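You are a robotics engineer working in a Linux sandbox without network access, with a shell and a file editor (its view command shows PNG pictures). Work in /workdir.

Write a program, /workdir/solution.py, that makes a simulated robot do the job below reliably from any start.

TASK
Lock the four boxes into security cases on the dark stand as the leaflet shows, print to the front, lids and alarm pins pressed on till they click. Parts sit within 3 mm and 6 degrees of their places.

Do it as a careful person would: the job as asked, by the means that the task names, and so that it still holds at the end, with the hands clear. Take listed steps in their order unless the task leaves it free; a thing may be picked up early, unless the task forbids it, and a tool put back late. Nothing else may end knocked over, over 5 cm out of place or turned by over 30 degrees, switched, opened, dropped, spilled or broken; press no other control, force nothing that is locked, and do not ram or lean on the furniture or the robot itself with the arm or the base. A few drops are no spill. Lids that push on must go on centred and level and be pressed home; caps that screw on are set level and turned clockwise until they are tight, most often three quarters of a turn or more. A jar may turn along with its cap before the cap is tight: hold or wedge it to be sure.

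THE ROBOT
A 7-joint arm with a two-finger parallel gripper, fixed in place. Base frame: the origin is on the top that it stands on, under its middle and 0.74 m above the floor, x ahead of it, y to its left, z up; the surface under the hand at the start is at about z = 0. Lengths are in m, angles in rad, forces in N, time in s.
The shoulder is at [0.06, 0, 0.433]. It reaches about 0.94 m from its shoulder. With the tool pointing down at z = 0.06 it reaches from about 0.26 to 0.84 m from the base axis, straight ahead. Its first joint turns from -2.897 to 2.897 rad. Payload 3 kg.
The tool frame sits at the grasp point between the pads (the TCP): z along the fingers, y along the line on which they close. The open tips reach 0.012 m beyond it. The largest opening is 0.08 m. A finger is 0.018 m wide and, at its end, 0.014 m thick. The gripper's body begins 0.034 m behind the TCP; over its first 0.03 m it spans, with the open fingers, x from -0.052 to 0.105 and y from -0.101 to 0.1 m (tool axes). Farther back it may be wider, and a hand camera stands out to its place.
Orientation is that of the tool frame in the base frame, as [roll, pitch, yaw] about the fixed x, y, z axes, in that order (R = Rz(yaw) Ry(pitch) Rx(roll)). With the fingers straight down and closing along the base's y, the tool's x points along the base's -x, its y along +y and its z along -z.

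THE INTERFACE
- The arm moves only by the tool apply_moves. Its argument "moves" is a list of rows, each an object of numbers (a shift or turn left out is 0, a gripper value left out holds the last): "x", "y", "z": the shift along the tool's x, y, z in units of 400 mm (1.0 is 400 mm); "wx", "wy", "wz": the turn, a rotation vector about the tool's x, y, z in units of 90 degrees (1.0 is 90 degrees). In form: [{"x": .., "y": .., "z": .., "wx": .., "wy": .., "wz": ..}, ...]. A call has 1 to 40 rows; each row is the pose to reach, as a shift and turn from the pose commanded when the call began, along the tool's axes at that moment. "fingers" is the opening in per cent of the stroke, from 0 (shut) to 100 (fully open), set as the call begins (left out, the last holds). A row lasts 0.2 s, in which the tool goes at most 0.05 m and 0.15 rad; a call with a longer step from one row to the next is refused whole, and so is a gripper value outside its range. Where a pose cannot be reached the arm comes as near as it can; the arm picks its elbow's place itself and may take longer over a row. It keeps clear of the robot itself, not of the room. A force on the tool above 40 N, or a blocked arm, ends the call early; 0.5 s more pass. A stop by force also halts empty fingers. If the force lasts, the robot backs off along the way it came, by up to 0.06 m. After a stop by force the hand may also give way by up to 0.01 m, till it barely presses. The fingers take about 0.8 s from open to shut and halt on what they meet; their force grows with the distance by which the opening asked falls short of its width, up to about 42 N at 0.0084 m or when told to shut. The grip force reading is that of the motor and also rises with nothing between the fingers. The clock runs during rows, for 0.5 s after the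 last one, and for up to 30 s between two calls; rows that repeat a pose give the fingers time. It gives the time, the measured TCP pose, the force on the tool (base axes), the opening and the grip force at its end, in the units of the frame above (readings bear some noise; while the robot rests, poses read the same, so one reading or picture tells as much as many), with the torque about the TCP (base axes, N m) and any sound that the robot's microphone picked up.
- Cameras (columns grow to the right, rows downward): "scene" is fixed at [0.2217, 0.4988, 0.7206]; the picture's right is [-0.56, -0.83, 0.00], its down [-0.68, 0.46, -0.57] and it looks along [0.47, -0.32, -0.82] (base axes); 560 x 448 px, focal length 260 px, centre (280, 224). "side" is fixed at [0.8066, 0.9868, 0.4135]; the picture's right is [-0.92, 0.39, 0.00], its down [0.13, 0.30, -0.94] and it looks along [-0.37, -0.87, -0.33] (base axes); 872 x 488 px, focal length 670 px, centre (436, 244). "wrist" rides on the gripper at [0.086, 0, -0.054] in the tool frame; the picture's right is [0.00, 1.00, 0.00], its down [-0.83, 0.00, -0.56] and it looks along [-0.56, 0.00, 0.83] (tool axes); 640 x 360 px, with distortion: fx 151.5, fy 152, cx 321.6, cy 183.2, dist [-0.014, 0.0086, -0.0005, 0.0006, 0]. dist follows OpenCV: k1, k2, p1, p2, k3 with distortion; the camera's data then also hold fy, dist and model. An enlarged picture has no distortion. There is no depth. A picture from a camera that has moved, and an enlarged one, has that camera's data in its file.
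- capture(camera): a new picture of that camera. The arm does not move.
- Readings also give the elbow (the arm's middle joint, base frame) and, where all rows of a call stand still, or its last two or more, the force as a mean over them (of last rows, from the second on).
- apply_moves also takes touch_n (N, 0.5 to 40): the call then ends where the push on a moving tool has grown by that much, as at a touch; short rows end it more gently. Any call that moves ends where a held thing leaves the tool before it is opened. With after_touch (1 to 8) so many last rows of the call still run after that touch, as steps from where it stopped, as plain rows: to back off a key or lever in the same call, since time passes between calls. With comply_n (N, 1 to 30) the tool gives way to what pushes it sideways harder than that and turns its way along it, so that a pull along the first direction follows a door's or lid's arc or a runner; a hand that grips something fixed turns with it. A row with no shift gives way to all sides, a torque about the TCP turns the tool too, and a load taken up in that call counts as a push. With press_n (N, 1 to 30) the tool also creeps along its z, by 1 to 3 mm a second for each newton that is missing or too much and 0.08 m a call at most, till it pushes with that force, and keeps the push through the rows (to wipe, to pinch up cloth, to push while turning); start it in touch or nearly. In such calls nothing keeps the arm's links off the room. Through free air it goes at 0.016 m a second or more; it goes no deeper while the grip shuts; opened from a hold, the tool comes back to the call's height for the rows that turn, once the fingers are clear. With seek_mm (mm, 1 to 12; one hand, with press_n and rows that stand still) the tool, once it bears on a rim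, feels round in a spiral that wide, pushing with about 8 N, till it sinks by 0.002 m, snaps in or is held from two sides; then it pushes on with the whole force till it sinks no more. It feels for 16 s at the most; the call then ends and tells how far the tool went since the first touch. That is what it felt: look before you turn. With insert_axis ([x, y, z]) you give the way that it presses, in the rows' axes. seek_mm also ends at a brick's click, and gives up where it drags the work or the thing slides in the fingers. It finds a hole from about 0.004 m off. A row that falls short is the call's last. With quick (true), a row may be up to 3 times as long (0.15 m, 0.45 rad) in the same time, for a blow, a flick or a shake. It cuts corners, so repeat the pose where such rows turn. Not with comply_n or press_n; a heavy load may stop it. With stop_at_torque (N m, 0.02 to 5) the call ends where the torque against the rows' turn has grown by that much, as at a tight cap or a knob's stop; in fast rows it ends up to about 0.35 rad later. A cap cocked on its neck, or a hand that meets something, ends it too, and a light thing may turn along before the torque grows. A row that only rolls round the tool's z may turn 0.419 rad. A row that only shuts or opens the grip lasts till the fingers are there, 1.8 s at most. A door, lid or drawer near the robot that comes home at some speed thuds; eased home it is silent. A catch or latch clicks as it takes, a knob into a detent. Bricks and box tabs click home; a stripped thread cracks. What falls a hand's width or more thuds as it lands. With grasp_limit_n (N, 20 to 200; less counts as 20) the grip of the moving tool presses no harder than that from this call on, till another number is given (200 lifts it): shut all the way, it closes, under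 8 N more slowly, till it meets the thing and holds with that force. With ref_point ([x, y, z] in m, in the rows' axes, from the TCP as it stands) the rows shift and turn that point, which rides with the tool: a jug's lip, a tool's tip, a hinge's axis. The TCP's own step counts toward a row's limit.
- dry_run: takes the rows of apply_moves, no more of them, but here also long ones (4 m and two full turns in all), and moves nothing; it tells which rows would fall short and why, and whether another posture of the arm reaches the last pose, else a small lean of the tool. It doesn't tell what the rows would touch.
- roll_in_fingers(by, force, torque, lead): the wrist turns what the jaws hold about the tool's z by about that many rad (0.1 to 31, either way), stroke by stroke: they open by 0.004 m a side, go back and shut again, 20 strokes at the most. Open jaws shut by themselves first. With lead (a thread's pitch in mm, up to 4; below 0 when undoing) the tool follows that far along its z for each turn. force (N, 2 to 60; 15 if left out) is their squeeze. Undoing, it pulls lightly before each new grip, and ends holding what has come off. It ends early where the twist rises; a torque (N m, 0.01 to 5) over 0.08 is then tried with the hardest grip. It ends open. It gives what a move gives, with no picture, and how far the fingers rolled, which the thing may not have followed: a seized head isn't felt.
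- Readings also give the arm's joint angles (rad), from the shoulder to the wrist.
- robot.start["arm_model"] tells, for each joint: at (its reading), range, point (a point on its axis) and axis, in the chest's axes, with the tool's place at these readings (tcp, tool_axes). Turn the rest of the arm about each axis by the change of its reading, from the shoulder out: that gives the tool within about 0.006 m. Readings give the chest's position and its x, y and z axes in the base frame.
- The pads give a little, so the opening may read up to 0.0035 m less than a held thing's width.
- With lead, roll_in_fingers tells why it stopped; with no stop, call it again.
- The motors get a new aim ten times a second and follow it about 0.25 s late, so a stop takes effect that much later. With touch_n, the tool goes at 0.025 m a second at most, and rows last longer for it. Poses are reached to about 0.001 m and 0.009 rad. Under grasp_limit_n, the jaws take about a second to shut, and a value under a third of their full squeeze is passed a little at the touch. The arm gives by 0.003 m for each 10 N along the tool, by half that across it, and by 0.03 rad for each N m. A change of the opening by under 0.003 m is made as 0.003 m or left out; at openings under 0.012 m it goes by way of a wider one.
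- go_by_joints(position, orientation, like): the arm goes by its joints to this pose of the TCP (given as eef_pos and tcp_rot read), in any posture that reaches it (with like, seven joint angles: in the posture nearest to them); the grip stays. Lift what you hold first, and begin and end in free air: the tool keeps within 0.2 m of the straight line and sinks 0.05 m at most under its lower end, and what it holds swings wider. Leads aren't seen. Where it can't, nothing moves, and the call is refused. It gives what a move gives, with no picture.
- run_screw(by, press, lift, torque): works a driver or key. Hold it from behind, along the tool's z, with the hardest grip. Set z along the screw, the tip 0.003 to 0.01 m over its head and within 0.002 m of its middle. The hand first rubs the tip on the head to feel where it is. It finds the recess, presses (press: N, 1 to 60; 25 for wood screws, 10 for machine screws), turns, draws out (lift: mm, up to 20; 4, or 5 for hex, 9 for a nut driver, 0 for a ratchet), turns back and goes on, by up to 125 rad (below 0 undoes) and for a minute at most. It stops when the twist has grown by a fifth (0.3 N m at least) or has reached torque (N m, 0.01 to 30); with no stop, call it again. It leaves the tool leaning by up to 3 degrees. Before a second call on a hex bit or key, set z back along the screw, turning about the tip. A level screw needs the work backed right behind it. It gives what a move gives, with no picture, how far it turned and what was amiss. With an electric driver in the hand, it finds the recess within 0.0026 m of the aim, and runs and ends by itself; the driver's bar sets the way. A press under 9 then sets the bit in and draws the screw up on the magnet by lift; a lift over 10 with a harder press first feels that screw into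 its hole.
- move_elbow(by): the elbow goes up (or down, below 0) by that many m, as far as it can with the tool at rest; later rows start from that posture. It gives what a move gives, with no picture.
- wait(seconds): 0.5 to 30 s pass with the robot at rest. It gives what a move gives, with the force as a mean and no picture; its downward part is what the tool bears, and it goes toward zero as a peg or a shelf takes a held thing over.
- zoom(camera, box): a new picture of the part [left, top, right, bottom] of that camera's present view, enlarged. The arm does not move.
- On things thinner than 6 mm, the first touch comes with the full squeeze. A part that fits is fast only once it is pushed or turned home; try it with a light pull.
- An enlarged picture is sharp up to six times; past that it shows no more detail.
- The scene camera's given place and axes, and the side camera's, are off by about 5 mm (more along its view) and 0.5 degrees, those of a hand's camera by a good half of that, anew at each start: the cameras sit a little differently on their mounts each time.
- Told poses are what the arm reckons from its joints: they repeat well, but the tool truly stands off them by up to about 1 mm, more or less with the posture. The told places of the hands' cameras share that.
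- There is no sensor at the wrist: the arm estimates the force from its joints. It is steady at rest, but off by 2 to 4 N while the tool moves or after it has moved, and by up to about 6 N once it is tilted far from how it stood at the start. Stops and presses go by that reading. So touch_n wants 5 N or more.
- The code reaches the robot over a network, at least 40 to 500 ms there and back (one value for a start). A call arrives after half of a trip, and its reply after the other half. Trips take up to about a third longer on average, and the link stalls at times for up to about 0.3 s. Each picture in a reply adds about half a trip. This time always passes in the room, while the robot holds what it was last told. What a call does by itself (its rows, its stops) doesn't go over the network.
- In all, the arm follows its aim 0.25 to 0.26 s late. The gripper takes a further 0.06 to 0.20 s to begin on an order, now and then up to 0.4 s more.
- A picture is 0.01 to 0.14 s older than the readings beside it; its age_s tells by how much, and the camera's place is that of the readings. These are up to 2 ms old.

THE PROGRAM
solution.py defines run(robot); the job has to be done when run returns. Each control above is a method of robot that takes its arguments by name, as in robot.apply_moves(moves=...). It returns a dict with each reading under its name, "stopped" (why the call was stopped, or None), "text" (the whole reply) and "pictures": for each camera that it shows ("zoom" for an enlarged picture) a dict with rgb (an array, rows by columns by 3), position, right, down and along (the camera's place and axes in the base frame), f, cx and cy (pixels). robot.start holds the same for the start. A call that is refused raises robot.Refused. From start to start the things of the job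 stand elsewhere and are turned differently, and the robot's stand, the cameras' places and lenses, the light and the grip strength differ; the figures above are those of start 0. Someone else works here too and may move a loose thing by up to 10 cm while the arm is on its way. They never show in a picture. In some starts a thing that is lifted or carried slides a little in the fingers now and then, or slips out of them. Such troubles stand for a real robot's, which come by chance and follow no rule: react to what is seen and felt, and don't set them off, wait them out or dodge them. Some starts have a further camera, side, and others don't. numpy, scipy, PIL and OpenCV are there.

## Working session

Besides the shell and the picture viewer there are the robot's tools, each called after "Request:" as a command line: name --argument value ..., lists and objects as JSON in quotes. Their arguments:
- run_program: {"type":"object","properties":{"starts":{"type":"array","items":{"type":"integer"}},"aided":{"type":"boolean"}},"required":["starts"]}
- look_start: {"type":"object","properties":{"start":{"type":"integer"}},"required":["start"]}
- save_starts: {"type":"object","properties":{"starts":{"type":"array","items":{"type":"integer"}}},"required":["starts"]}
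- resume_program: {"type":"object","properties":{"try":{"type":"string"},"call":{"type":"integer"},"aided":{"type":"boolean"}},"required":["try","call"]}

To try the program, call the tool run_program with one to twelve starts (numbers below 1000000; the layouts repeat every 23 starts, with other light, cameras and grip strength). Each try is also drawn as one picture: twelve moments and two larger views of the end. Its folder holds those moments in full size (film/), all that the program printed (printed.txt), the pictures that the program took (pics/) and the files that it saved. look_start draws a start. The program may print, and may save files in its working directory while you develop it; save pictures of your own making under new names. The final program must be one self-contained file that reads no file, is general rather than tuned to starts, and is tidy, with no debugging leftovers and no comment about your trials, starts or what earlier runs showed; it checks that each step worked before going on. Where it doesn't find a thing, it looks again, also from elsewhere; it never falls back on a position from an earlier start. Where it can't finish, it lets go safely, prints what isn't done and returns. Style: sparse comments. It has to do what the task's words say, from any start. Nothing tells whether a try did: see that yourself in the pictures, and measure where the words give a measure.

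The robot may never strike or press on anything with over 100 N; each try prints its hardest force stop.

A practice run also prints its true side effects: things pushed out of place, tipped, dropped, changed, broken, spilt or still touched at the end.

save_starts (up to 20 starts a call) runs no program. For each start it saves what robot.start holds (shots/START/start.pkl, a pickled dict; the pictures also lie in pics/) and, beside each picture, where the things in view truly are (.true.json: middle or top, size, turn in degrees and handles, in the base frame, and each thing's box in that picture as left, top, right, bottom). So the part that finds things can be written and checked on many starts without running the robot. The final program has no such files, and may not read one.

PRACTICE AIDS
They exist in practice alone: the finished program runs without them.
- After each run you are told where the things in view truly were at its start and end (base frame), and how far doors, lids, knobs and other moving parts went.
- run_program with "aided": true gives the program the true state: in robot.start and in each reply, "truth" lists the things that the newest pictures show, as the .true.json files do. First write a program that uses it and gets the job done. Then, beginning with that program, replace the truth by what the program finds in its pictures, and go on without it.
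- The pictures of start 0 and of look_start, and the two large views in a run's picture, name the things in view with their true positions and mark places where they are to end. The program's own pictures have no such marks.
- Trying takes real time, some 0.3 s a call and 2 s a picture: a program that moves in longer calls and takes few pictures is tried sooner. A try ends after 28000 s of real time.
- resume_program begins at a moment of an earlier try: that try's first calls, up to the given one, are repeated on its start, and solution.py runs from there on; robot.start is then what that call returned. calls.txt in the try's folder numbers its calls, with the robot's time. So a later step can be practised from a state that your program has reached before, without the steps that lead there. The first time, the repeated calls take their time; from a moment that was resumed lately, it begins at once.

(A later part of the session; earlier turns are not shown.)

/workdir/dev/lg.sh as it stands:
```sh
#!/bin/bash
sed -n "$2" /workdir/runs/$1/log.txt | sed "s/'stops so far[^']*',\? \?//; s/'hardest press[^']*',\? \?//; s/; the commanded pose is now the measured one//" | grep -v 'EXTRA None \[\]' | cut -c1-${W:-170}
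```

```bash
cd /workdir; ls; wc -l src/*.py; dev/lg.sh 032_start71 '385,560p'
```

```text
bak
dev
pics
runs
shots
solution.py
src
start0
tmp
  130 src/p1_geometry.py
  171 src/p2_things.py
  135 src/p3_arm.py
   90 src/p4_grips.py
  177 src/p5_sight.py
  178 src/p6_hunt.py
  182 src/p7_motion.py
  345 src/p8_scene.py
  455 src/p9_job.py
 1863 total
  #242 t443 n1 z110.4 o31  [ 0.1  0.3 -0.6 -1.7  2.2  0.9] F [ 0.  0. -1.] w30.6
  #243 t444 n3 z150.4   [ 0.3 -0.1  0.1  0.3 -1.7  2. ] F [ 0.  1. -0.] w30.6
  (put cpu 2.2)
== advance after call 243
pick pin cost 0.77 tcp [ 0.  0. 17.] x [ 0.41 -0.71  0.57]
  #244 t464 n4 z213.4   [ 0.   0.4 -0.1  0.6  0.2  2.9] F [-2.  1. -0.] w30.6
  #246 t468 swing [ 128. -178.  199.] [ 0.7  1.2 -1.5  2.9  1.   1.5 -0.9] dq 0.05 w30.6
  #247 t470 n5 z113.9 o31  [-0.1  0.6 -0.3 -1.3  2.6  0.5] F [-1. -1. -1.] w30.6
  see[51] pin 0.47 [ 7.3  4.3 -0.   0.   0.1 -0. ] f602 [ 119.7 -181.9   36.9] 179.8
PRINT the pin is not where it was
  #249 t470 n1 z113.9   [-0.1  0.7 -0.2 -1.3  2.6  0.5] F [-1. -1. -0.] w30.6
== advance after call 249
  #250 t472 n5 z193.9   [-0.1  0.1  0.4 -1.4 -1.3  0.1] F [-1. -1. -1.] w30.6
review 
  #251 t484 n11 z421.9   [-0.2  0.2 -0.2 -3.1 -0.3 -2.6] F [-1.  1. -1.] w30.6
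  #253 t489 swing [ 437. -249.  464.] [-0.3 -0.4 -0.2  2.4 -0.4  1.  -1.8] dq 0.02 w30.6
  see[52] stand 0.77 [ -0.6   5.1  -0.4  -3.8   6.8 -47.5] f603 [ 412.9 -206.    -0.4] -169.5
  see[52] stand 0.28 [-1.8 -2.  -0.3  0.7  2.6 72.5] f603 [ 409.  -215.3   -0.3] -177.5
  see[53] leaflet 0.96 [-1.1  0.3 -1.7 -1.6  0.3 28. ] f201 [ 350.7 -477.2   -1.7] 178.0
  see[53] leaflet 0.71 [-8.1 -8.2  0.3 -0.  -1.4 72.3] f201 [ 342.7 -497.6    0.3] 177.1
  see[53] leaflet 0.70 [-7.3  3.7  0.1 -0.5 -0.2 44.9] f201 [ 367.8 -502.1    0.1] 168.7
  see[54] leaflet 0.97 [ -0.8  -7.5  -1.8  -1.6   0.9 -31.2] f191 [ 350.4 -477.2   -1.8] 178.1
  see[54] leaflet 0.70 [-8.3 -8.1  0.3 -0.  -1.2 71.5] f191 [ 342.9 -497.8    0.3] 177.1
  see[54] leaflet 0.70 [-9.   3.9 -0.  -0.3 -0.1 41. ] f191 [ 369.4 -502.7   -0. ] 168.5
  see[56] box tray 0.69 [-0.1 -2.1 -5.8 -2.3 12.6 35.5] f603 [ 153.6 -278.4   -5.8] -179.7
  see[56] box tray 0.44 [  9.1  -8.1  -1.2  -0.3   0.8 -81.1] f603 [ 159.3 -281.7   -1.2] -176.4
  see[56] box tray 0.26 [-0.6 -4.5 -0.4  0.4  0.9 73.6] f603 [ 138.8 -284.2   -0.4] 172.5
  see[56] pin 0.91 [ 0.3 -0.2 -0.  -0.  -0.  -0. ] f603 [ 228.5 -174.5   36.9] -179.7
  see[56] pin 0.90 [ 0.3 -0.9 -0.  -0.  -0.  -0. ] f603 [ 129.8 -174.9   36.9] -179.7
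  see[56] pin 0.89 [ 0.4 -1.2 -0.  -0.  -0.  -0. ] f603 [  80.5 -175.2   36.9] -179.7
  see[57] case tray 0.92 [ 4.3 -2.4  1.8  0.1  7.2 30.3] f602 [ 712.8 -237.5    1.8] -174.2
  see[58] lid tray 0.32 [  1.1 -10.1  -1.   -0.3  -1.9  21.9] f602 [ 417.  -398.9   -1. ] 179.6
  see[59] lid tray 0.81 [ 0.7 -8.  -1.9 -1.2 -0.5 10.5] f431 [ 417.3 -389.    -1.9] 179.5
  see[59] lid tray 0.25 [  1.5  -9.8   0.3   0.1  -0.  -37.3] f431 [ 414.9 -411.6    0.3] -173.3
  see[59] lid tray 0.25 [ -0.6 -10.3  -0.5   0.1  -0.   61.2] f431 [ 420.4 -403.1   -0.5] 172.4
  (review cpu 11.1)
== advance after call 262
pick pin cost 0.78 tcp [ 0. -0. 17.] x [ 0.41 -0.71  0.57]
  #264 t513 swing [ 130. -174.  199.] [ 0.8  1.2 -1.5  2.9  1.   1.6 -0.9] dq 0.05 w30.6
  #265 t515 n5 z113.9 o31  [-0.4  0.3 -0.2 -0.5  1.2 -3.1] F [-1.  1. -0.] w30.6
  see[61] pin 0.17 [-4.  -5.6 -0.   0.  -0.   0. ] f601 [ 133.7 -169.3   36.9] -179.7
PRINT the pin is not where it was
  #267 t516 n1 z113.9   [-0.3  0.4 -0.  -2.3  0.2 -3.1] F [-1.  1. -1.] w30.6
== advance after call 267
  #268 t517 n5 z193.7   [ 0.2 -0.3  0.3 -1.8 -2.6 -3. ] F [-2.  0. -1.] w30.6
review 
  #269 t524 n8 z346.7   [-0.3 -0.1  0.3 -4.5 -2.  -0.7] F [-2. -0. -1.] w30.6
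  #271 t528 swing [ 443. -370.  344.] [-0.7  0.3 -0.2  1.9  0.4  1.4  0.5] dq 0.01 w30.6
  see[62] stand 0.77 [ 0.4  4.  -2.   9.1 -1.1 19.3] f511 [ 409.2 -214.    -2. ] -169.8
  see[62] stand 0.31 [ -1.4 -11.9  -1.6  -2.   -0.5  71.3] f511 [ 406.5 -218.2   -1.6] -176.8
  see[63] leaflet 0.25 [-10.4   7.4   0.6  -0.7  -0.1  45.9] f206 [ 299.1 -367.     0.6] -174.4
  see[63] leaflet 0.84 [ 12.5   2.4   1.1   0.9  -0.3 -32. ] f206 [ 351.8 -486.4    1.1] 177.7
  see[63] leaflet 0.18 [  7.   -9.9  -0.2   0.3   0.1 -47.1] f206 [ 427.8 -351.5   -0.2] -172.9
  see[64] leaflet 0.23 [-6.1  8.   0.2 -0.3 -0.1 50.1] f196 [ 294.8 -367.8    0.2] -174.2
  see[64] leaflet 0.15 [-5.6 -3.8 -0.3 -0.   0.  54. ] f196 [ 449.5 -355.7   -0.3] -170.5
  see[64] leaflet 0.29 [-3.6 11.6 -0.  -0.7 -0.3 48.3] f196 [ 311.9 -371.7   -0. ] -177.7
  see[65] box tray 0.66 [ 0.6  2.2 -3.3 -0.1 12.1 11.3] f547 [ 148.9 -284.6   -3.3] 179.5
  see[65] box tray 0.27 [ 6.  -6.5 -0.3 -0.2  0.9 77.5] f547 [ 136.9 -290.8   -0.3] 173.3
  see[65] box tray 0.33 [  6.9  -6.3  -1.   -1.4  -0.3 -78.6] f547 [ 157.8 -289.2   -1. ] -175.7
  see[65] pin 0.93 [-0.3 -0.8 -0.   0.  -0.   0. ] f547 [ 225.7 -180.9   36.9] 179.5
  see[65] pin 0.92 [-0.1 -0.2 -0.   0.  -0.  -0. ] f547 [ 126.7 -180.6   36.9] 179.5
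  see[65] pin 0.89 [ 0.2 -0.  -0.   0.   0.  -0. ] f547 [  77.2 -180.3   36.9] 179.5
  see[66] case tray 0.91 [ 5.7 -1.8 -0.3  7.5 14.1 17.8] f602 [ 707.  -248.2   -0.3] -174.7
  see[67] lid tray 0.87 [-2.1 -7.3  0.3  2.   0.  21.3] f602 [ 411.6 -397.7    0.3] 179.2
  see[67] lid tray 0.31 [ -0.3  -8.9   0.6   0.4  -0.4 -76.9] f602 [ 412.3 -356.1    0.6] -176.4
  see[67] lid tray 0.23 [-11.3 -11.1  -0.1   0.5  -0.3  66.1] f602 [ 406.6 -408.5   -0.1] 171.8
  #278 t535 swing [ 374. -347.  413.] [-0.9 -0.2 -0.   2.4  0.5  1.1 -0.5] dq 0.04 w30.6
  #279 t537 swing [ 119. -428.  550.] [-1.6 -0.5  0.1  2.4  0.4  1.1 -1.2] dq 0.07 w30.6
  see[68] leaflet 0.78 [ 8.7 -2.1 -0.1 -0.9  2.8 63.8] f251 [ 345.8 -497.6   -0.1] 179.4
  see[68] leaflet 0.47 [-7.6 -8.   0.5 -1.  -2.1 78.2] f251 [ 318.9 -497.4    0.5] 176.8
  see[68] leaflet 0.60 [ 10.3   6.1  -1.9  -0.2  -1.3 -64.3] f251 [ 368.3 -506.9   -1.9] 179.0
  see[69] leaflet 0.77 [ 7.  -7.1 -0.2  1.2  5.8 35.3] f241 [ 347.8 -492.7   -0.2] 177.8
  see[69] leaflet 0.49 [-4.1 -8.9  0.7  0.4 -1.2 66.1] f241 [ 315.5 -496.1    0.7] 176.1
  see[69] leaflet 0.59 [  9.8   8.   -0.8  -1.2  -0.5 -72.2] f241 [ 368.8 -508.8   -0.8] 178.5
  (review cpu 8.2)
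== advance after call 282
pick pin cost 1.49 tcp [-0.  0. 17.] x [-0.14  0.81 -0.57]
  #283 t558 swing [ 127. -180.   94.] [-1.2  0.3 -0.   2.9  0.2  0.5 -3.2] dq 0.02 w30.6
  see[71] pin 0.81 [ 4.9 -2.2 -0.3  0.1  0.   0. ] f593 [ 121.8 -178.3   36.6] 179.5
  #285 t559 n2 z73.6 o31  [ 0.1 -0.2 -0.1  0.4 -1.2  4.4] F [-3. -2.  0.] w30.6
  #286 EXTRA stopped in row 5: the force on the tool passed its limit at 40 N (the readings are from after the stop) ['stopped in row 5: the force on the tool passed its 
  #286 t561 n5 z53.6  FAIL [ 0.2  0.2  0.6 -1.7 -0.8  3. ] F [-1. -1. -0.] w30.6 9
  #287 t562 n1 z54.2 o0  [ 0.  -0.1  0.   0.  -0.   0. ] F [-1. -2. -0.] w17.6
put 
  #288 t564 n7 z192.2   [-0.1 -0.3  0.1  0.7 -4.   1.1] F [-2. -1. -1.] w17.6
  #289 t567 swing [ 450. -247.  192.] [-0.4  0.5 -0.2  2.   0.   1.2 -3.2] dq 0.03 w17.6
  held[72] pin 0.74 [-0.9  0.1  0.3 -0.1  0.   0.1] True
  see[72] stand 0.62 [ 0.1 -4.2 -0.7 -0.6  1.7 -1.3] f329 [ 408.3 -209.8   -0.7] -169.9
  see[72] tall lid 0.69 [-0.5  0.1  0.2 -0.1  0.1  4.5] f329 [ 484.5 -237.2  109.1] -169.7
  #291 t569 n2 z187.3   [-0.1 -0.  -0.1 -3.1  6.5  1.5] F [-2.  0.  0.] w17.6
  #292 t572 n8 z167.3   [ 0.1 -0.3  0.   1.4 -0.7  1.2] F [-2. -1. -0.] w17.6 8
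  #293 t573 n6 z141.8   [-0.6 -0.1  0.9  2.   3.6 -0.7] F [-6.  1.  4.] w17.6 16
  #294 EXTRA None ['heard: snap']
  #294 t574 n3 z134.8   [-1.8 -1.1  5.9  4.3  1.1 -1. ] F [-12.   2.  19.] w17.6
  #295 t576 n2 z140.8   [-1.5 -0.1  0.6  2.   3.6 -0.7] F [-4. -1.  2.] w17.6
  #296 t576 n1 z140.8 o31  [ 0.4 -0.2 -0.6  2.   3.6 -0.7] F [-1.  0. -1.] w30.6
  #297 t578 n3 z180.8   [ 0.2 -0.1 -0.3 -0.   0.1 -1.7] F [-2. -0. -1.] w30.6
== advance after call 297
pick pin cost 0.81 tcp [ 0.  0. 17.] x [ 0.14 -0.81  0.57]
  #298 t600 n7 z303.8   [ 0.1  0.2  0.5  0.4 -2.5 -0.8] F [-1.  1. -1.] w30.6
  #300 t605 swing [  77. -181.  274.] [ 0.8  0.8 -2.   2.9  0.6  1.4 -0.6] dq 0.01 w30.6
  #301 t608 n8 z113.9 o31  [-0.3  0.2 -0.2 -0.1  1.3 -0.4] F [-2. -0. -0.] w30.6
  see[73] pin 0.92 [ 7.3 -2.  -0.2  0.   0.   0. ] f602 [  69.9 -178.3   36.7] 179.5
  #303 t609 n3 z73.7 o31  [ 0.1  0.8 -0.5 -2.3  2.6 -1.2] F [-2.  1. -0.] w30.6
  #304 EXTRA stopped in row 4: the force on the tool changed by as much as was asked; the commanded pose now lies on the row's line, as far along as the tool got ["stoppe
  #304 t611 n4 z53.7  FAIL [ 0.   0.1  0.3 -4.3  2.3 -1.2] F [-1.  0. -0.] w30.6 9
  #305 t612 n1 z54.0 o0  [0. 0. 0. 0. 0. 0.] F [-1.  0.  0.] w17.6
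  (pick cpu 7.4)
put 
  #306 t614 n7 z177.0   [-0.5  0.2 -0.6  6.9 -4.8 -1.1] F [-1. -0. -0.] w17.6
  #307 t617 swing [ 326. -265.  207.] [-0.6  0.3 -0.2  2.4  0.1  1.1  0. ] dq 0.02 w17.6
  held[74] pin 0.71 [-0.6 -0.6  0.6  0.1 -0.   0.1] True
  see[74] stand 0.69 [ 0.8  3.4 -0.4  1.2  0.5 -1.8] f544 [ 408.1 -213.3   -1.2] -170.0
  see[74] tall lid 0.76 [ 0.1 -0.7 -0.1 -0.3 -0.1 -4. ] f544 [ 360.6 -261.3  108.3] -169.9
  #309 t620 n2 z187.5   [-0.3  0.6 -0.2  1.3 -1.8 -3.1] F [-0.  0. -1.] w17.6
  #310 t622 n8 z167.5   [ 0.2  0.3 -0.   1.3 -1.8 -3.1] F [-2.  1. -1.] w17.6 8
  #311 t624 n6 z142.0   [-0.1 -0.2  0.3 -1.3 -1.8 -1.9] F [-1.  0. -2.] w17.6 16
  #312 EXTRA None ['heard: snap']
  #312 t625 n3 z135.0   [-0.2 -0.6  5.2  2.8 -0.5 -3.1] F [-7.  2. 19.] w17.6
  #313 t626 n2 z141.0   [-0.2 -0.2 -0.6 -0.3 -3.  -3.1] F [-1. -0.  0.] w17.6
  #314 t627 n1 z141.0 o31  [-0.1 -0.2 -0.3 -0.3 -3.  -3.1] F [-1. -0.  0.] w30.6
  #315 t628 n3 z181.0   [-0.3  0.1 -0.6  0.8 -4.3 -2.2] F [-1. -0. -1.] w30.6
  (put cpu 2.1)
== advance after call 315
pick pin cost 0.90 tcp [-0.  0. 16.] x [-0.97  0.    0.24]
  #316 t637 swing [ 225. -181.  168.] [-0.1 -0.  -0.5  3.   1.9  0.1  0.7] dq 0.15 w30.6
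  #317 t638 n4 z112.7 o31  [-0.3 -0.8  0.2  3.5 -1.7  2.9] F [-0.  0.  1.] w30.6
  see[75] pin 0.35 [ 4.1 -3.2  0.   0.  -0.  -0. ] f603 [ 221.5 -177.7   36.9] 179.5
PRINT the pin is not where it was
  #319 t639 n1 z112.7   [-0.5 -0.7  0.3  3.5 -1.7  0.9] F [0. 0. 1.] w30.6
== advance after call 319
  #320 t641 n4 z169.2   [ 0.5 -0.8  0.4 -4.5 -1.7  0.9] F [-0.  0.  0.] w30.6
review 
  #321 t646 swing [ 437. -380.  275.] [-0.7  0.4 -0.2  1.9  0.4  1.3  0.5] dq 0.02 w30.6
  see[76] stand 0.75 [-1.1  1.  -1.9  8.2  0.9 28.3] f409 [ 409.4 -214.1   -1.9] -169.9
  see[76] stand 0.19 [-6.6 11.3  0.3  1.3 -0.4 69.9] f409 [ 402.4 -204.7    0.3] -177.5
  see[77] leaflet 0.39 [ -0.3  -2.2   0.1  -0.   -0.1 -28.4] f172 [ 286.5 -378.2    0.1] -179.0
  see[77] leaflet 0.31 [-4.7 -2.1 -0.   0.2 -0.5 32.2] f172 [ 259.  -378.4   -0. ] -178.9
  see[77] leaflet 0.23 [-2.5  0.2  0.1  0.1 -0.5  0.5] f172 [ 208.8 -488.2    0.1] -170.4
  see[78] leaflet 0.35 [ 3.6 -0.3 -0.1 -0.2  0.6 26.9] f164 [ 282.7 -376.    -0.1] -179.2
  see[78] leaflet 0.80 [ -2.8  10.3   0.1  -0.2   0.7 -54.6] f164 [ 337.6 -482.5    0.1] 179.5
  see[78] leaflet 0.69 [-1.6  2.9 -0.3  0.2  0.4 19.8] f164 [ 304.2 -483.1   -0.3] -172.8
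  see[79] box tray 0.76 [  7.5  -8.4  -2.3  -0.7  13.6 -60.6] f448 [ 149.  -284.6   -2.3] 179.5
  see[79] pin 0.93 [ 0.2 -0.1 -0.   0.  -0.  -0. ] f448 [ 225.5 -180.8   36.9] 179.5
  see[80] case tray 0.91 [ 4.  -4.2 -0.8 10.  12.8 25.5] f550 [ 706.8 -248.3   -0.8] -174.7
  see[81] lid tray 0.83 [ 0.8 -3.7 -0.4  4.8  0.  25.7] f602 [ 411.  -398.    -0.4] 179.2
  see[81] lid tray 0.22 [ -5.2  -4.4  -0.2   0.4  -0.1 -71.2] f602 [ 412.2 -364.7   -0.2] -176.4
  #328 t654 swing [ 237. -349.  287.] [-1.2  0.  -0.1  2.5  0.7  1.2 -0.8] dq 0.13 w30.6
  #329 t655 swing [ 116. -434.  550.] [-1.6 -0.5  0.   2.4  0.4  1.1 -1.2] dq 0.06 w30.6
  see[82] leaflet 0.79 [ 6.1 -7.2 -0.1  1.3  6.7 36.1] f251 [ 348.1 -493.    -0.1] 177.8
  see[82] leaflet 0.55 [  9.2   5.3  -0.3  -2.2   1.3 -81.3] f251 [ 372.7 -510.3   -0.3] 178.0
  see[82] leaflet 0.24 [  8.8   8.9   0.   -0.8   1.1 -66.5] f251 [ 381.8 -498.4    0. ] -177.7
  see[83] leaflet 0.80 [-5.6 -0.3 -0.9 -0.6 -1.9 24.2] f241 [ 359.2 -500.7   -0.9] 177.2
  see[83] leaflet 0.51 [-8.6 -9.5  1.   0.5 -0.2 68.3] f241 [ 339.4 -496.3    1. ] 176.2
  see[83] leaflet 0.58 [  9.    7.7  -0.1  -1.8   0.9 -76.4] f241 [ 369.  -508.8   -0.1] 178.3
  (review cpu 7.6)
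== advance after call 332
pick pin cost 0.91 tcp [ 0.  0. 16.] x [-0.97  0.    0.24]
  #334 t665 swing [ 225. -181.  138.] [-0.1  0.2 -0.6  2.9  2.1  0.3  0.5] dq 0.02 w30.6
  see[85] pin 0.35 [ 6.1 -3.5  0.  -0.   0.   0. ] f603 [ 219.4 -177.3   36.9] 179.5
PRINT the pin is not where it was
  #336 t666 n1 z137.7   [ 0.1 -0.4  0.1  1.6 -1.7  0.1] F [0. 0. 0.] w30.6
== advance after call 336
  #337 t667 n3 z165.8   [-0.3 -0.5 -0.1  1.6 -1.7  0.1] F [-0.  0.  1.] w30.6
review 
  #338 t673 swing [ 437. -369.  198.] [-0.9  0.5  0.   2.   0.4  1.1  0.5] dq 0.02 w30.6
  see[86] stand 0.74 [  1.8   3.   -1.8   9.2   1.  -61.7] f294 [ 408.4 -213.4   -1.8] -169.9
  see[86] stand 0.26 [-6.1  7.3 -3.4 -1.6 -1.  76.2] f294 [ 403.3 -205.5   -3.4] -177.0
  see[87] leaflet 0.98 [ 0.  -0.2 -0.   0.  -0.2 12.9] f163 [ 273.6 -616.4   -0. ] 179.9
  see[87] leaflet 0.83 [-0.  -3.4 -0.4  0.   0.1 -7.3] f163 [ 429.5 -613.2   -0.4] -177.8
  see[87] leaflet 0.69 [ -0.6   9.7   1.1   0.    0.9 -60.9] f163 [ 207.2 -614.2    1.1] -177.4
  see[88] leaflet 0.98 [ 0.  -0.1 -0.   0.  -0.2 11.9] f163 [ 273.6 -616.5   -0. ] 179.9
  see[88] leaflet 0.83 [-0.  -3.5 -0.4  0.   0.1 -8.5] f163 [ 429.5 -613.1   -0.4] -177.8
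  see[88] leaflet 0.97 [ 0.1 -2.9 -0.3  0.  -0.8 50.1] f163 [ 293.7 -613.7   -0.3] 178.6
  see[89] box tray 0.71 [  5.6  -5.   -2.5   4.7   7.7 -55.5] f343 [ 147.1 -283.8   -2.5] 179.8
  see[89] pin 0.92 [-1.7  0.4 -0.1  0.   0.  -0. ] f343 [ 224.7 -180.1   36.8] 179.8
```

```bash
cd /workdir; ls runs/032_start71; dev/lg.sh 032_start71 '1,70p'
```

```text
calls.txt
film
film.png
log.txt
pics
printed.txt
rec.pkl
solution.py
states.pkl
  #1 t2 n2 z347.1   [ 0.3  0.   0.1  0.  -0.  -0. ] F [-0. -1.  0.] w79.9
  see[None] stand 0.84 [ 0.1  2.5 -0.7  0.8  0.  -4. ] f259 [ 410.3 -226.4   -0.7] -170.3
  see[None] stand 0.55 [-0.   1.8 -0.4 -1.2 -0.1  5.7] f259 [ 409.7 -226.2   -0.4] 9.7
  see[None] stand 0.57 [ 2.1 -6.5  0.1  0.1  0.  -5.2] f259 [ 415.9 -405.5    0.1] 179.7
  see[None] stand 0.86 [ 0.3 -1.8 -0.6 -0.9 -0.3  3.6] f152 [ 409.4 -210.3   -0.6] -169.8
  see[None] stand 0.62 [  1.6  -3.3  -0.2   0.6   0.5 -35.4] f152 [ 408.4 -392.7   -0.2] 178.0
  see[None] stand 0.61 [-1.5  3.3  0.3  0.4  0.1 24.8] f152 [ 408.  -209.     0.3] 10.8
  see[None] stand 0.84 [-3.8 -1.2  0.9  1.  -0.7 10.7] f620 [ 413.5 -214.2    0.9] -169.4
  see[None] stand 0.55 [ 3.   1.5  0.5 -1.6  0.6 17. ] f620 [ 412.7 -214.1    0.5] 10.4
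  see[None] stand 0.51 [-1.4  3.9  0.9  1.7 -3.1 61.2] f620 [ 439.4 -395.9    0.9] -176.5
  see[None] box tray 0.65 [ 0.6 -0.7 -0.9  2.5  0.8 11.3] f259 [ 149.4 -295.2   -0.9] 179.6
  see[None] box tray 0.19 [-0.6  0.3 -0.3  0.1 -0.3 -3.5] f259 [ 409.4 -267.7   -0.3] -0.7
  see[None] box tray 0.31 [  5.5   1.7  -0.2  -0.3   1.3 -56.3] f259 [ 47.4 -85.9  -0.2] 1.2
  see[None] box tray 0.23 [ 1.5  0.3  0.3 -0.3  1.6 44.9] f152 [ 419.5 -223.6    0.3] 7.0
  see[None] box tray 0.21 [-0.5  0.2  0.3  0.8 -0.5  3.3] f152 [ 422.5 -252.1    0.3] -169.8
  see[None] box tray 0.14 [ 1.7 -4.7  0.5  0.6  0.2 36. ] f152 [ 431.9 -215.4    0.5] -173.0
  see[None] box tray 0.62 [-4.6 -2.4 -0.6 -6.1 -1.6 23.5] f620 [ 146.7 -289.7   -0.6] -179.8
  see[None] box tray 0.18 [ 1.8 -0.  -0.4  1.  -0.7 61.8] f620 [ 131.7 -247.4   -0.4] 22.9
  see[None] box tray 0.21 [-0.3 -1.2  0.   0.7  1.4  8.4] f620 [145.7 -81.2   0. ] -0.1
  see[None] case tray 0.58 [ 0.6 -0.4 -0.2  2.8 -0.8  1.9] f259 [ 709.3 -259.7   -0.2] -174.9
  see[None] case tray 0.42 [ 0.3 -0.7  0.5 -1.7  0.7  0.6] f259 [ 409.7 -415.3    0.5] -180.0
  see[None] case tray 0.21 [-2.6 -8.3 -0.2  1.8  1.3  3.6] f259 [ 411.3 -424.3   -0.2] -0.3
  see[None] case tray 0.42 [-0.   0.3  0.2 -0.9  0.9  3.7] f152 [ 710.1 -244.3    0.2] -174.8
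  see[None] case tray 0.14 [-3.9  7.6 -1.1  0.   0.3 59.8] f152 [ 412.9 -213.2   -1.1] 12.8
  see[None] case tray 0.21 [9.6 1.1 0.7 0.6 0.5 1.9] f152 [ 404.7 -214.7    0.7] -169.9
  see[None] case tray 0.75 [-4.7 -3.1  1.7 -2.7 -1.1 18.3] f620 [ 714.4 -244.5    1.7] -174.0
  see[None] case tray 0.21 [ -0.6  -1.7   0.5  -0.6  -0.1 -31.7] f620 [-617.4  105.7    0.5] 177.1
  see[None] case tray 0.11 [ -3.   12.2   1.6  -1.2   0.2 -58. ] f620 [ 438.1 -392.     1.6] 1.1
  see[1] case tray 0.76 [-0.1 -4.6  2.7 -5.5  9.6 19. ] f513 [ 709.  -243.1    2.7] -174.4
  see[1] case tray 0.08 [-0.8 11.4  1.8  2.2  1.7 -0.2] f513 [ 679.1 -270.8    1.8] 164.6
  see[1] case tray 0.12 [-0.2 -4.7 -0.4 -2.5 -0.5 31.8] f513 [ 716.9 -244.5   -0.4] 136.5
  see[None] lid tray 0.76 [ 1.8  0.1 -0.4  0.8 -0.3 -1.2] f259 [ 412.2 -408.1   -0.4] 179.9
  see[None] lid tray 0.47 [-1.8  0.3  0.2 -0.1 -0.2  0.4] f259 [ 403.8 -232.     0.2] -170.0
  see[None] lid tray 0.38 [-2.5 -0.9 -0.  -0.1  0.5  5.6] f259 [ 411.5 -408.8   -0. ] -0.2
  see[None] lid tray 0.57 [ -3.3 -10.2  -0.1   0.3   1.2 -28. ] f152 [ 409.3 -389.8   -0.1] 178.4
  see[None] lid tray 0.28 [-7.8 10.3  0.3 -0.2 -0.2 -8.1] f152 [ 423.5 -204.8    0.3] -170.5
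  see[None] lid tray 0.24 [ 4.7 -6.5 -0.5  0.4  0.5 11.5] f152 [ 423.7 -205.7   -0.5] 10.1
  see[None] lid tray 0.68 [-1.8 -1.3  0.2  0.7 -0.5  9.8] f620 [ 415.8 -398.7    0.2] -179.4
  see[None] lid tray 0.30 [-6.  -1.5 -1.7 -0.1 -0.  13.6] f620 [ 407.7 -213.5   -1.7] -169.2
  see[None] lid tray 0.30 [ 2.3  4.2 -1.1  0.6 -0.3 13. ] f620 [  80.4 -231.8   -1.1] 0.2
  #3 t29 swing [ 337. -169.  426.] [ 0.  -0.8 -0.5  2.7 -0.3  1.2  0.3] dq 0.01 w79.9
  see[2] stand 0.93 [ 0.8 -2.3  2.3  0.7  2.  11.2] f436 [ 412.2 -208.2    2.3] -169.7
  see[2] stand 0.57 [ 2.5  1.9  3.1 -1.2 -2.8  3. ] f436 [ 411.5 -207.9    3.1] 10.4
  see[2] stand 0.29 [ 4.9 -2.1 -0.5  0.9 -0.5 29.4] f436 [ 418.3 -256.4   -0.5] 0.8
  see[3] fingers 0.92 [-0.8 -0.8 -3.  -0.  -0.   0. ] f405 [ 337.8 -170.4  428.9] -29.1
  see[2] stand 0.93 [ 0.1 -0.1  2.6  1.1  2.4  0.4] f436 [ 412.  -208.1    2.6] -169.7
  #6 t35 swing [ 439. -341.  372.] [-0.9 -0.1  0.2  2.3 -0.   0.8 -2.3] dq 0.14 w79.9
  see[4] stand 0.92 [ 1.4  0.7 -1.1  2.   6.  11. ] f587 [ 409.6 -211.4   -1.1] -169.5
  see[4] stand 0.52 [-1.1  3.5 -1.5  0.9 -8.8 -0.1] f587 [ 409.  -211.2   -1.5] 10.4
  see[4] stand 0.19 [ 5.6 -5.3 -0.1  0.1 -0.4  1.9] f587 [ 427.8 -268.3   -0.1] -5.6
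  see[5] fingers 0.94 [ 0.3  0.1 -0.2  0.  -0.  -0. ] f405 [ 439.  -341.2  372.3] 83.3
  see[4] stand 0.92 [-0.  -0.  -1.1  2.3  7.3 -0.5] f587 [ 409.6 -211.4   -1.1] -169.6
review 
  see[6] stand 0.92 [ 0.1  0.1 -0.7 -0.6  9.  23.3] f603 [ 411.5 -209.6   -0.7] -169.9
  see[7] leaflet 0.97 [  4.4  -7.4  -0.9  -1.3   0.3 -35.9] f165 [ 347.7 -480.6   -0.9] 177.9
  see[7] leaflet 0.66 [ -8.3   9.1  -0.4  -0.4   0.5 -38. ] f165 [ 324.9 -488.6   -0.4] -178.8
  see[7] leaflet 0.65 [-5.4  4.3  0.1 -0.3 -0.2 27.6] f165 [ 336.9 -504.9    0.1] 174.6
  see[8] box tray 0.76 [ 0.1 -2.8 -4.  -7.8  9.3 30. ] f596 [ 149.4 -280.4   -4. ] 179.8
  see[8] box tray 0.34 [  4.3  -2.6   2.8  -4.   -4.2 -74.7] f596 [ 160.8 -285.3    2.8] -176.2
  see[8] wide box 0.87 [-1.8  2.1 -0.  -0.3  0.3 -4.6] f596 [ 201.3 -242.7    4. ] 179.5
  see[8] wide box 0.84 [-3.4  2.3 -0.1 -0.3  0.3 -1.1] f596 [ 102.9 -242.6    3.9] 179.7
  see[8] tall box 0.79 [ -1.8   1.6  -0.1  -0.6   0.3 -16.5] f596 [ 201.  -322.3    3.9] 178.8
  see[8] tall box 0.86 [ -3.9   1.7  -0.1  -0.4   0.1 -16.9] f596 [ 103.1 -322.     3.9] 178.8
  see[8] pin 0.87 [-0.8  1.7 -0.  -0.  -0.  -0. ] f596 [ 225.6 -177.4   37. ] 179.8
  see[8] pin 0.88 [-1.4  2.  -0.1 -0.   0.  -0. ] f596 [ 176.2 -177.5   36.9] 179.8
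  see[8] pin 0.88 [-2.1  2.3 -0.1 -0.   0.  -0. ] f596 [ 126.9 -177.6   36.9] 179.8
  see[8] pin 0.88 [-2.9  2.6 -0.1  0.   0.  -0. ] f596 [  77.7 -177.8   36.9] 179.8
  see[9] case tray 0.81 [ 2.1  3.6  2.8 -3.8 10.7 23.8] f602 [ 711.2 -242.9    2.8] -174.5
  see[9] case tray 0.23 [10.2 -4.   1.4  1.7  2.7 68.2] f602 [ 715.3 -246.1    1.4] 178.1
  see[9] wide case 0.80 [-2.7 -1.5  0.2  0.5  1.2 -0.8] f602 [ 783.1 -194.2    4.2] -174.5
```

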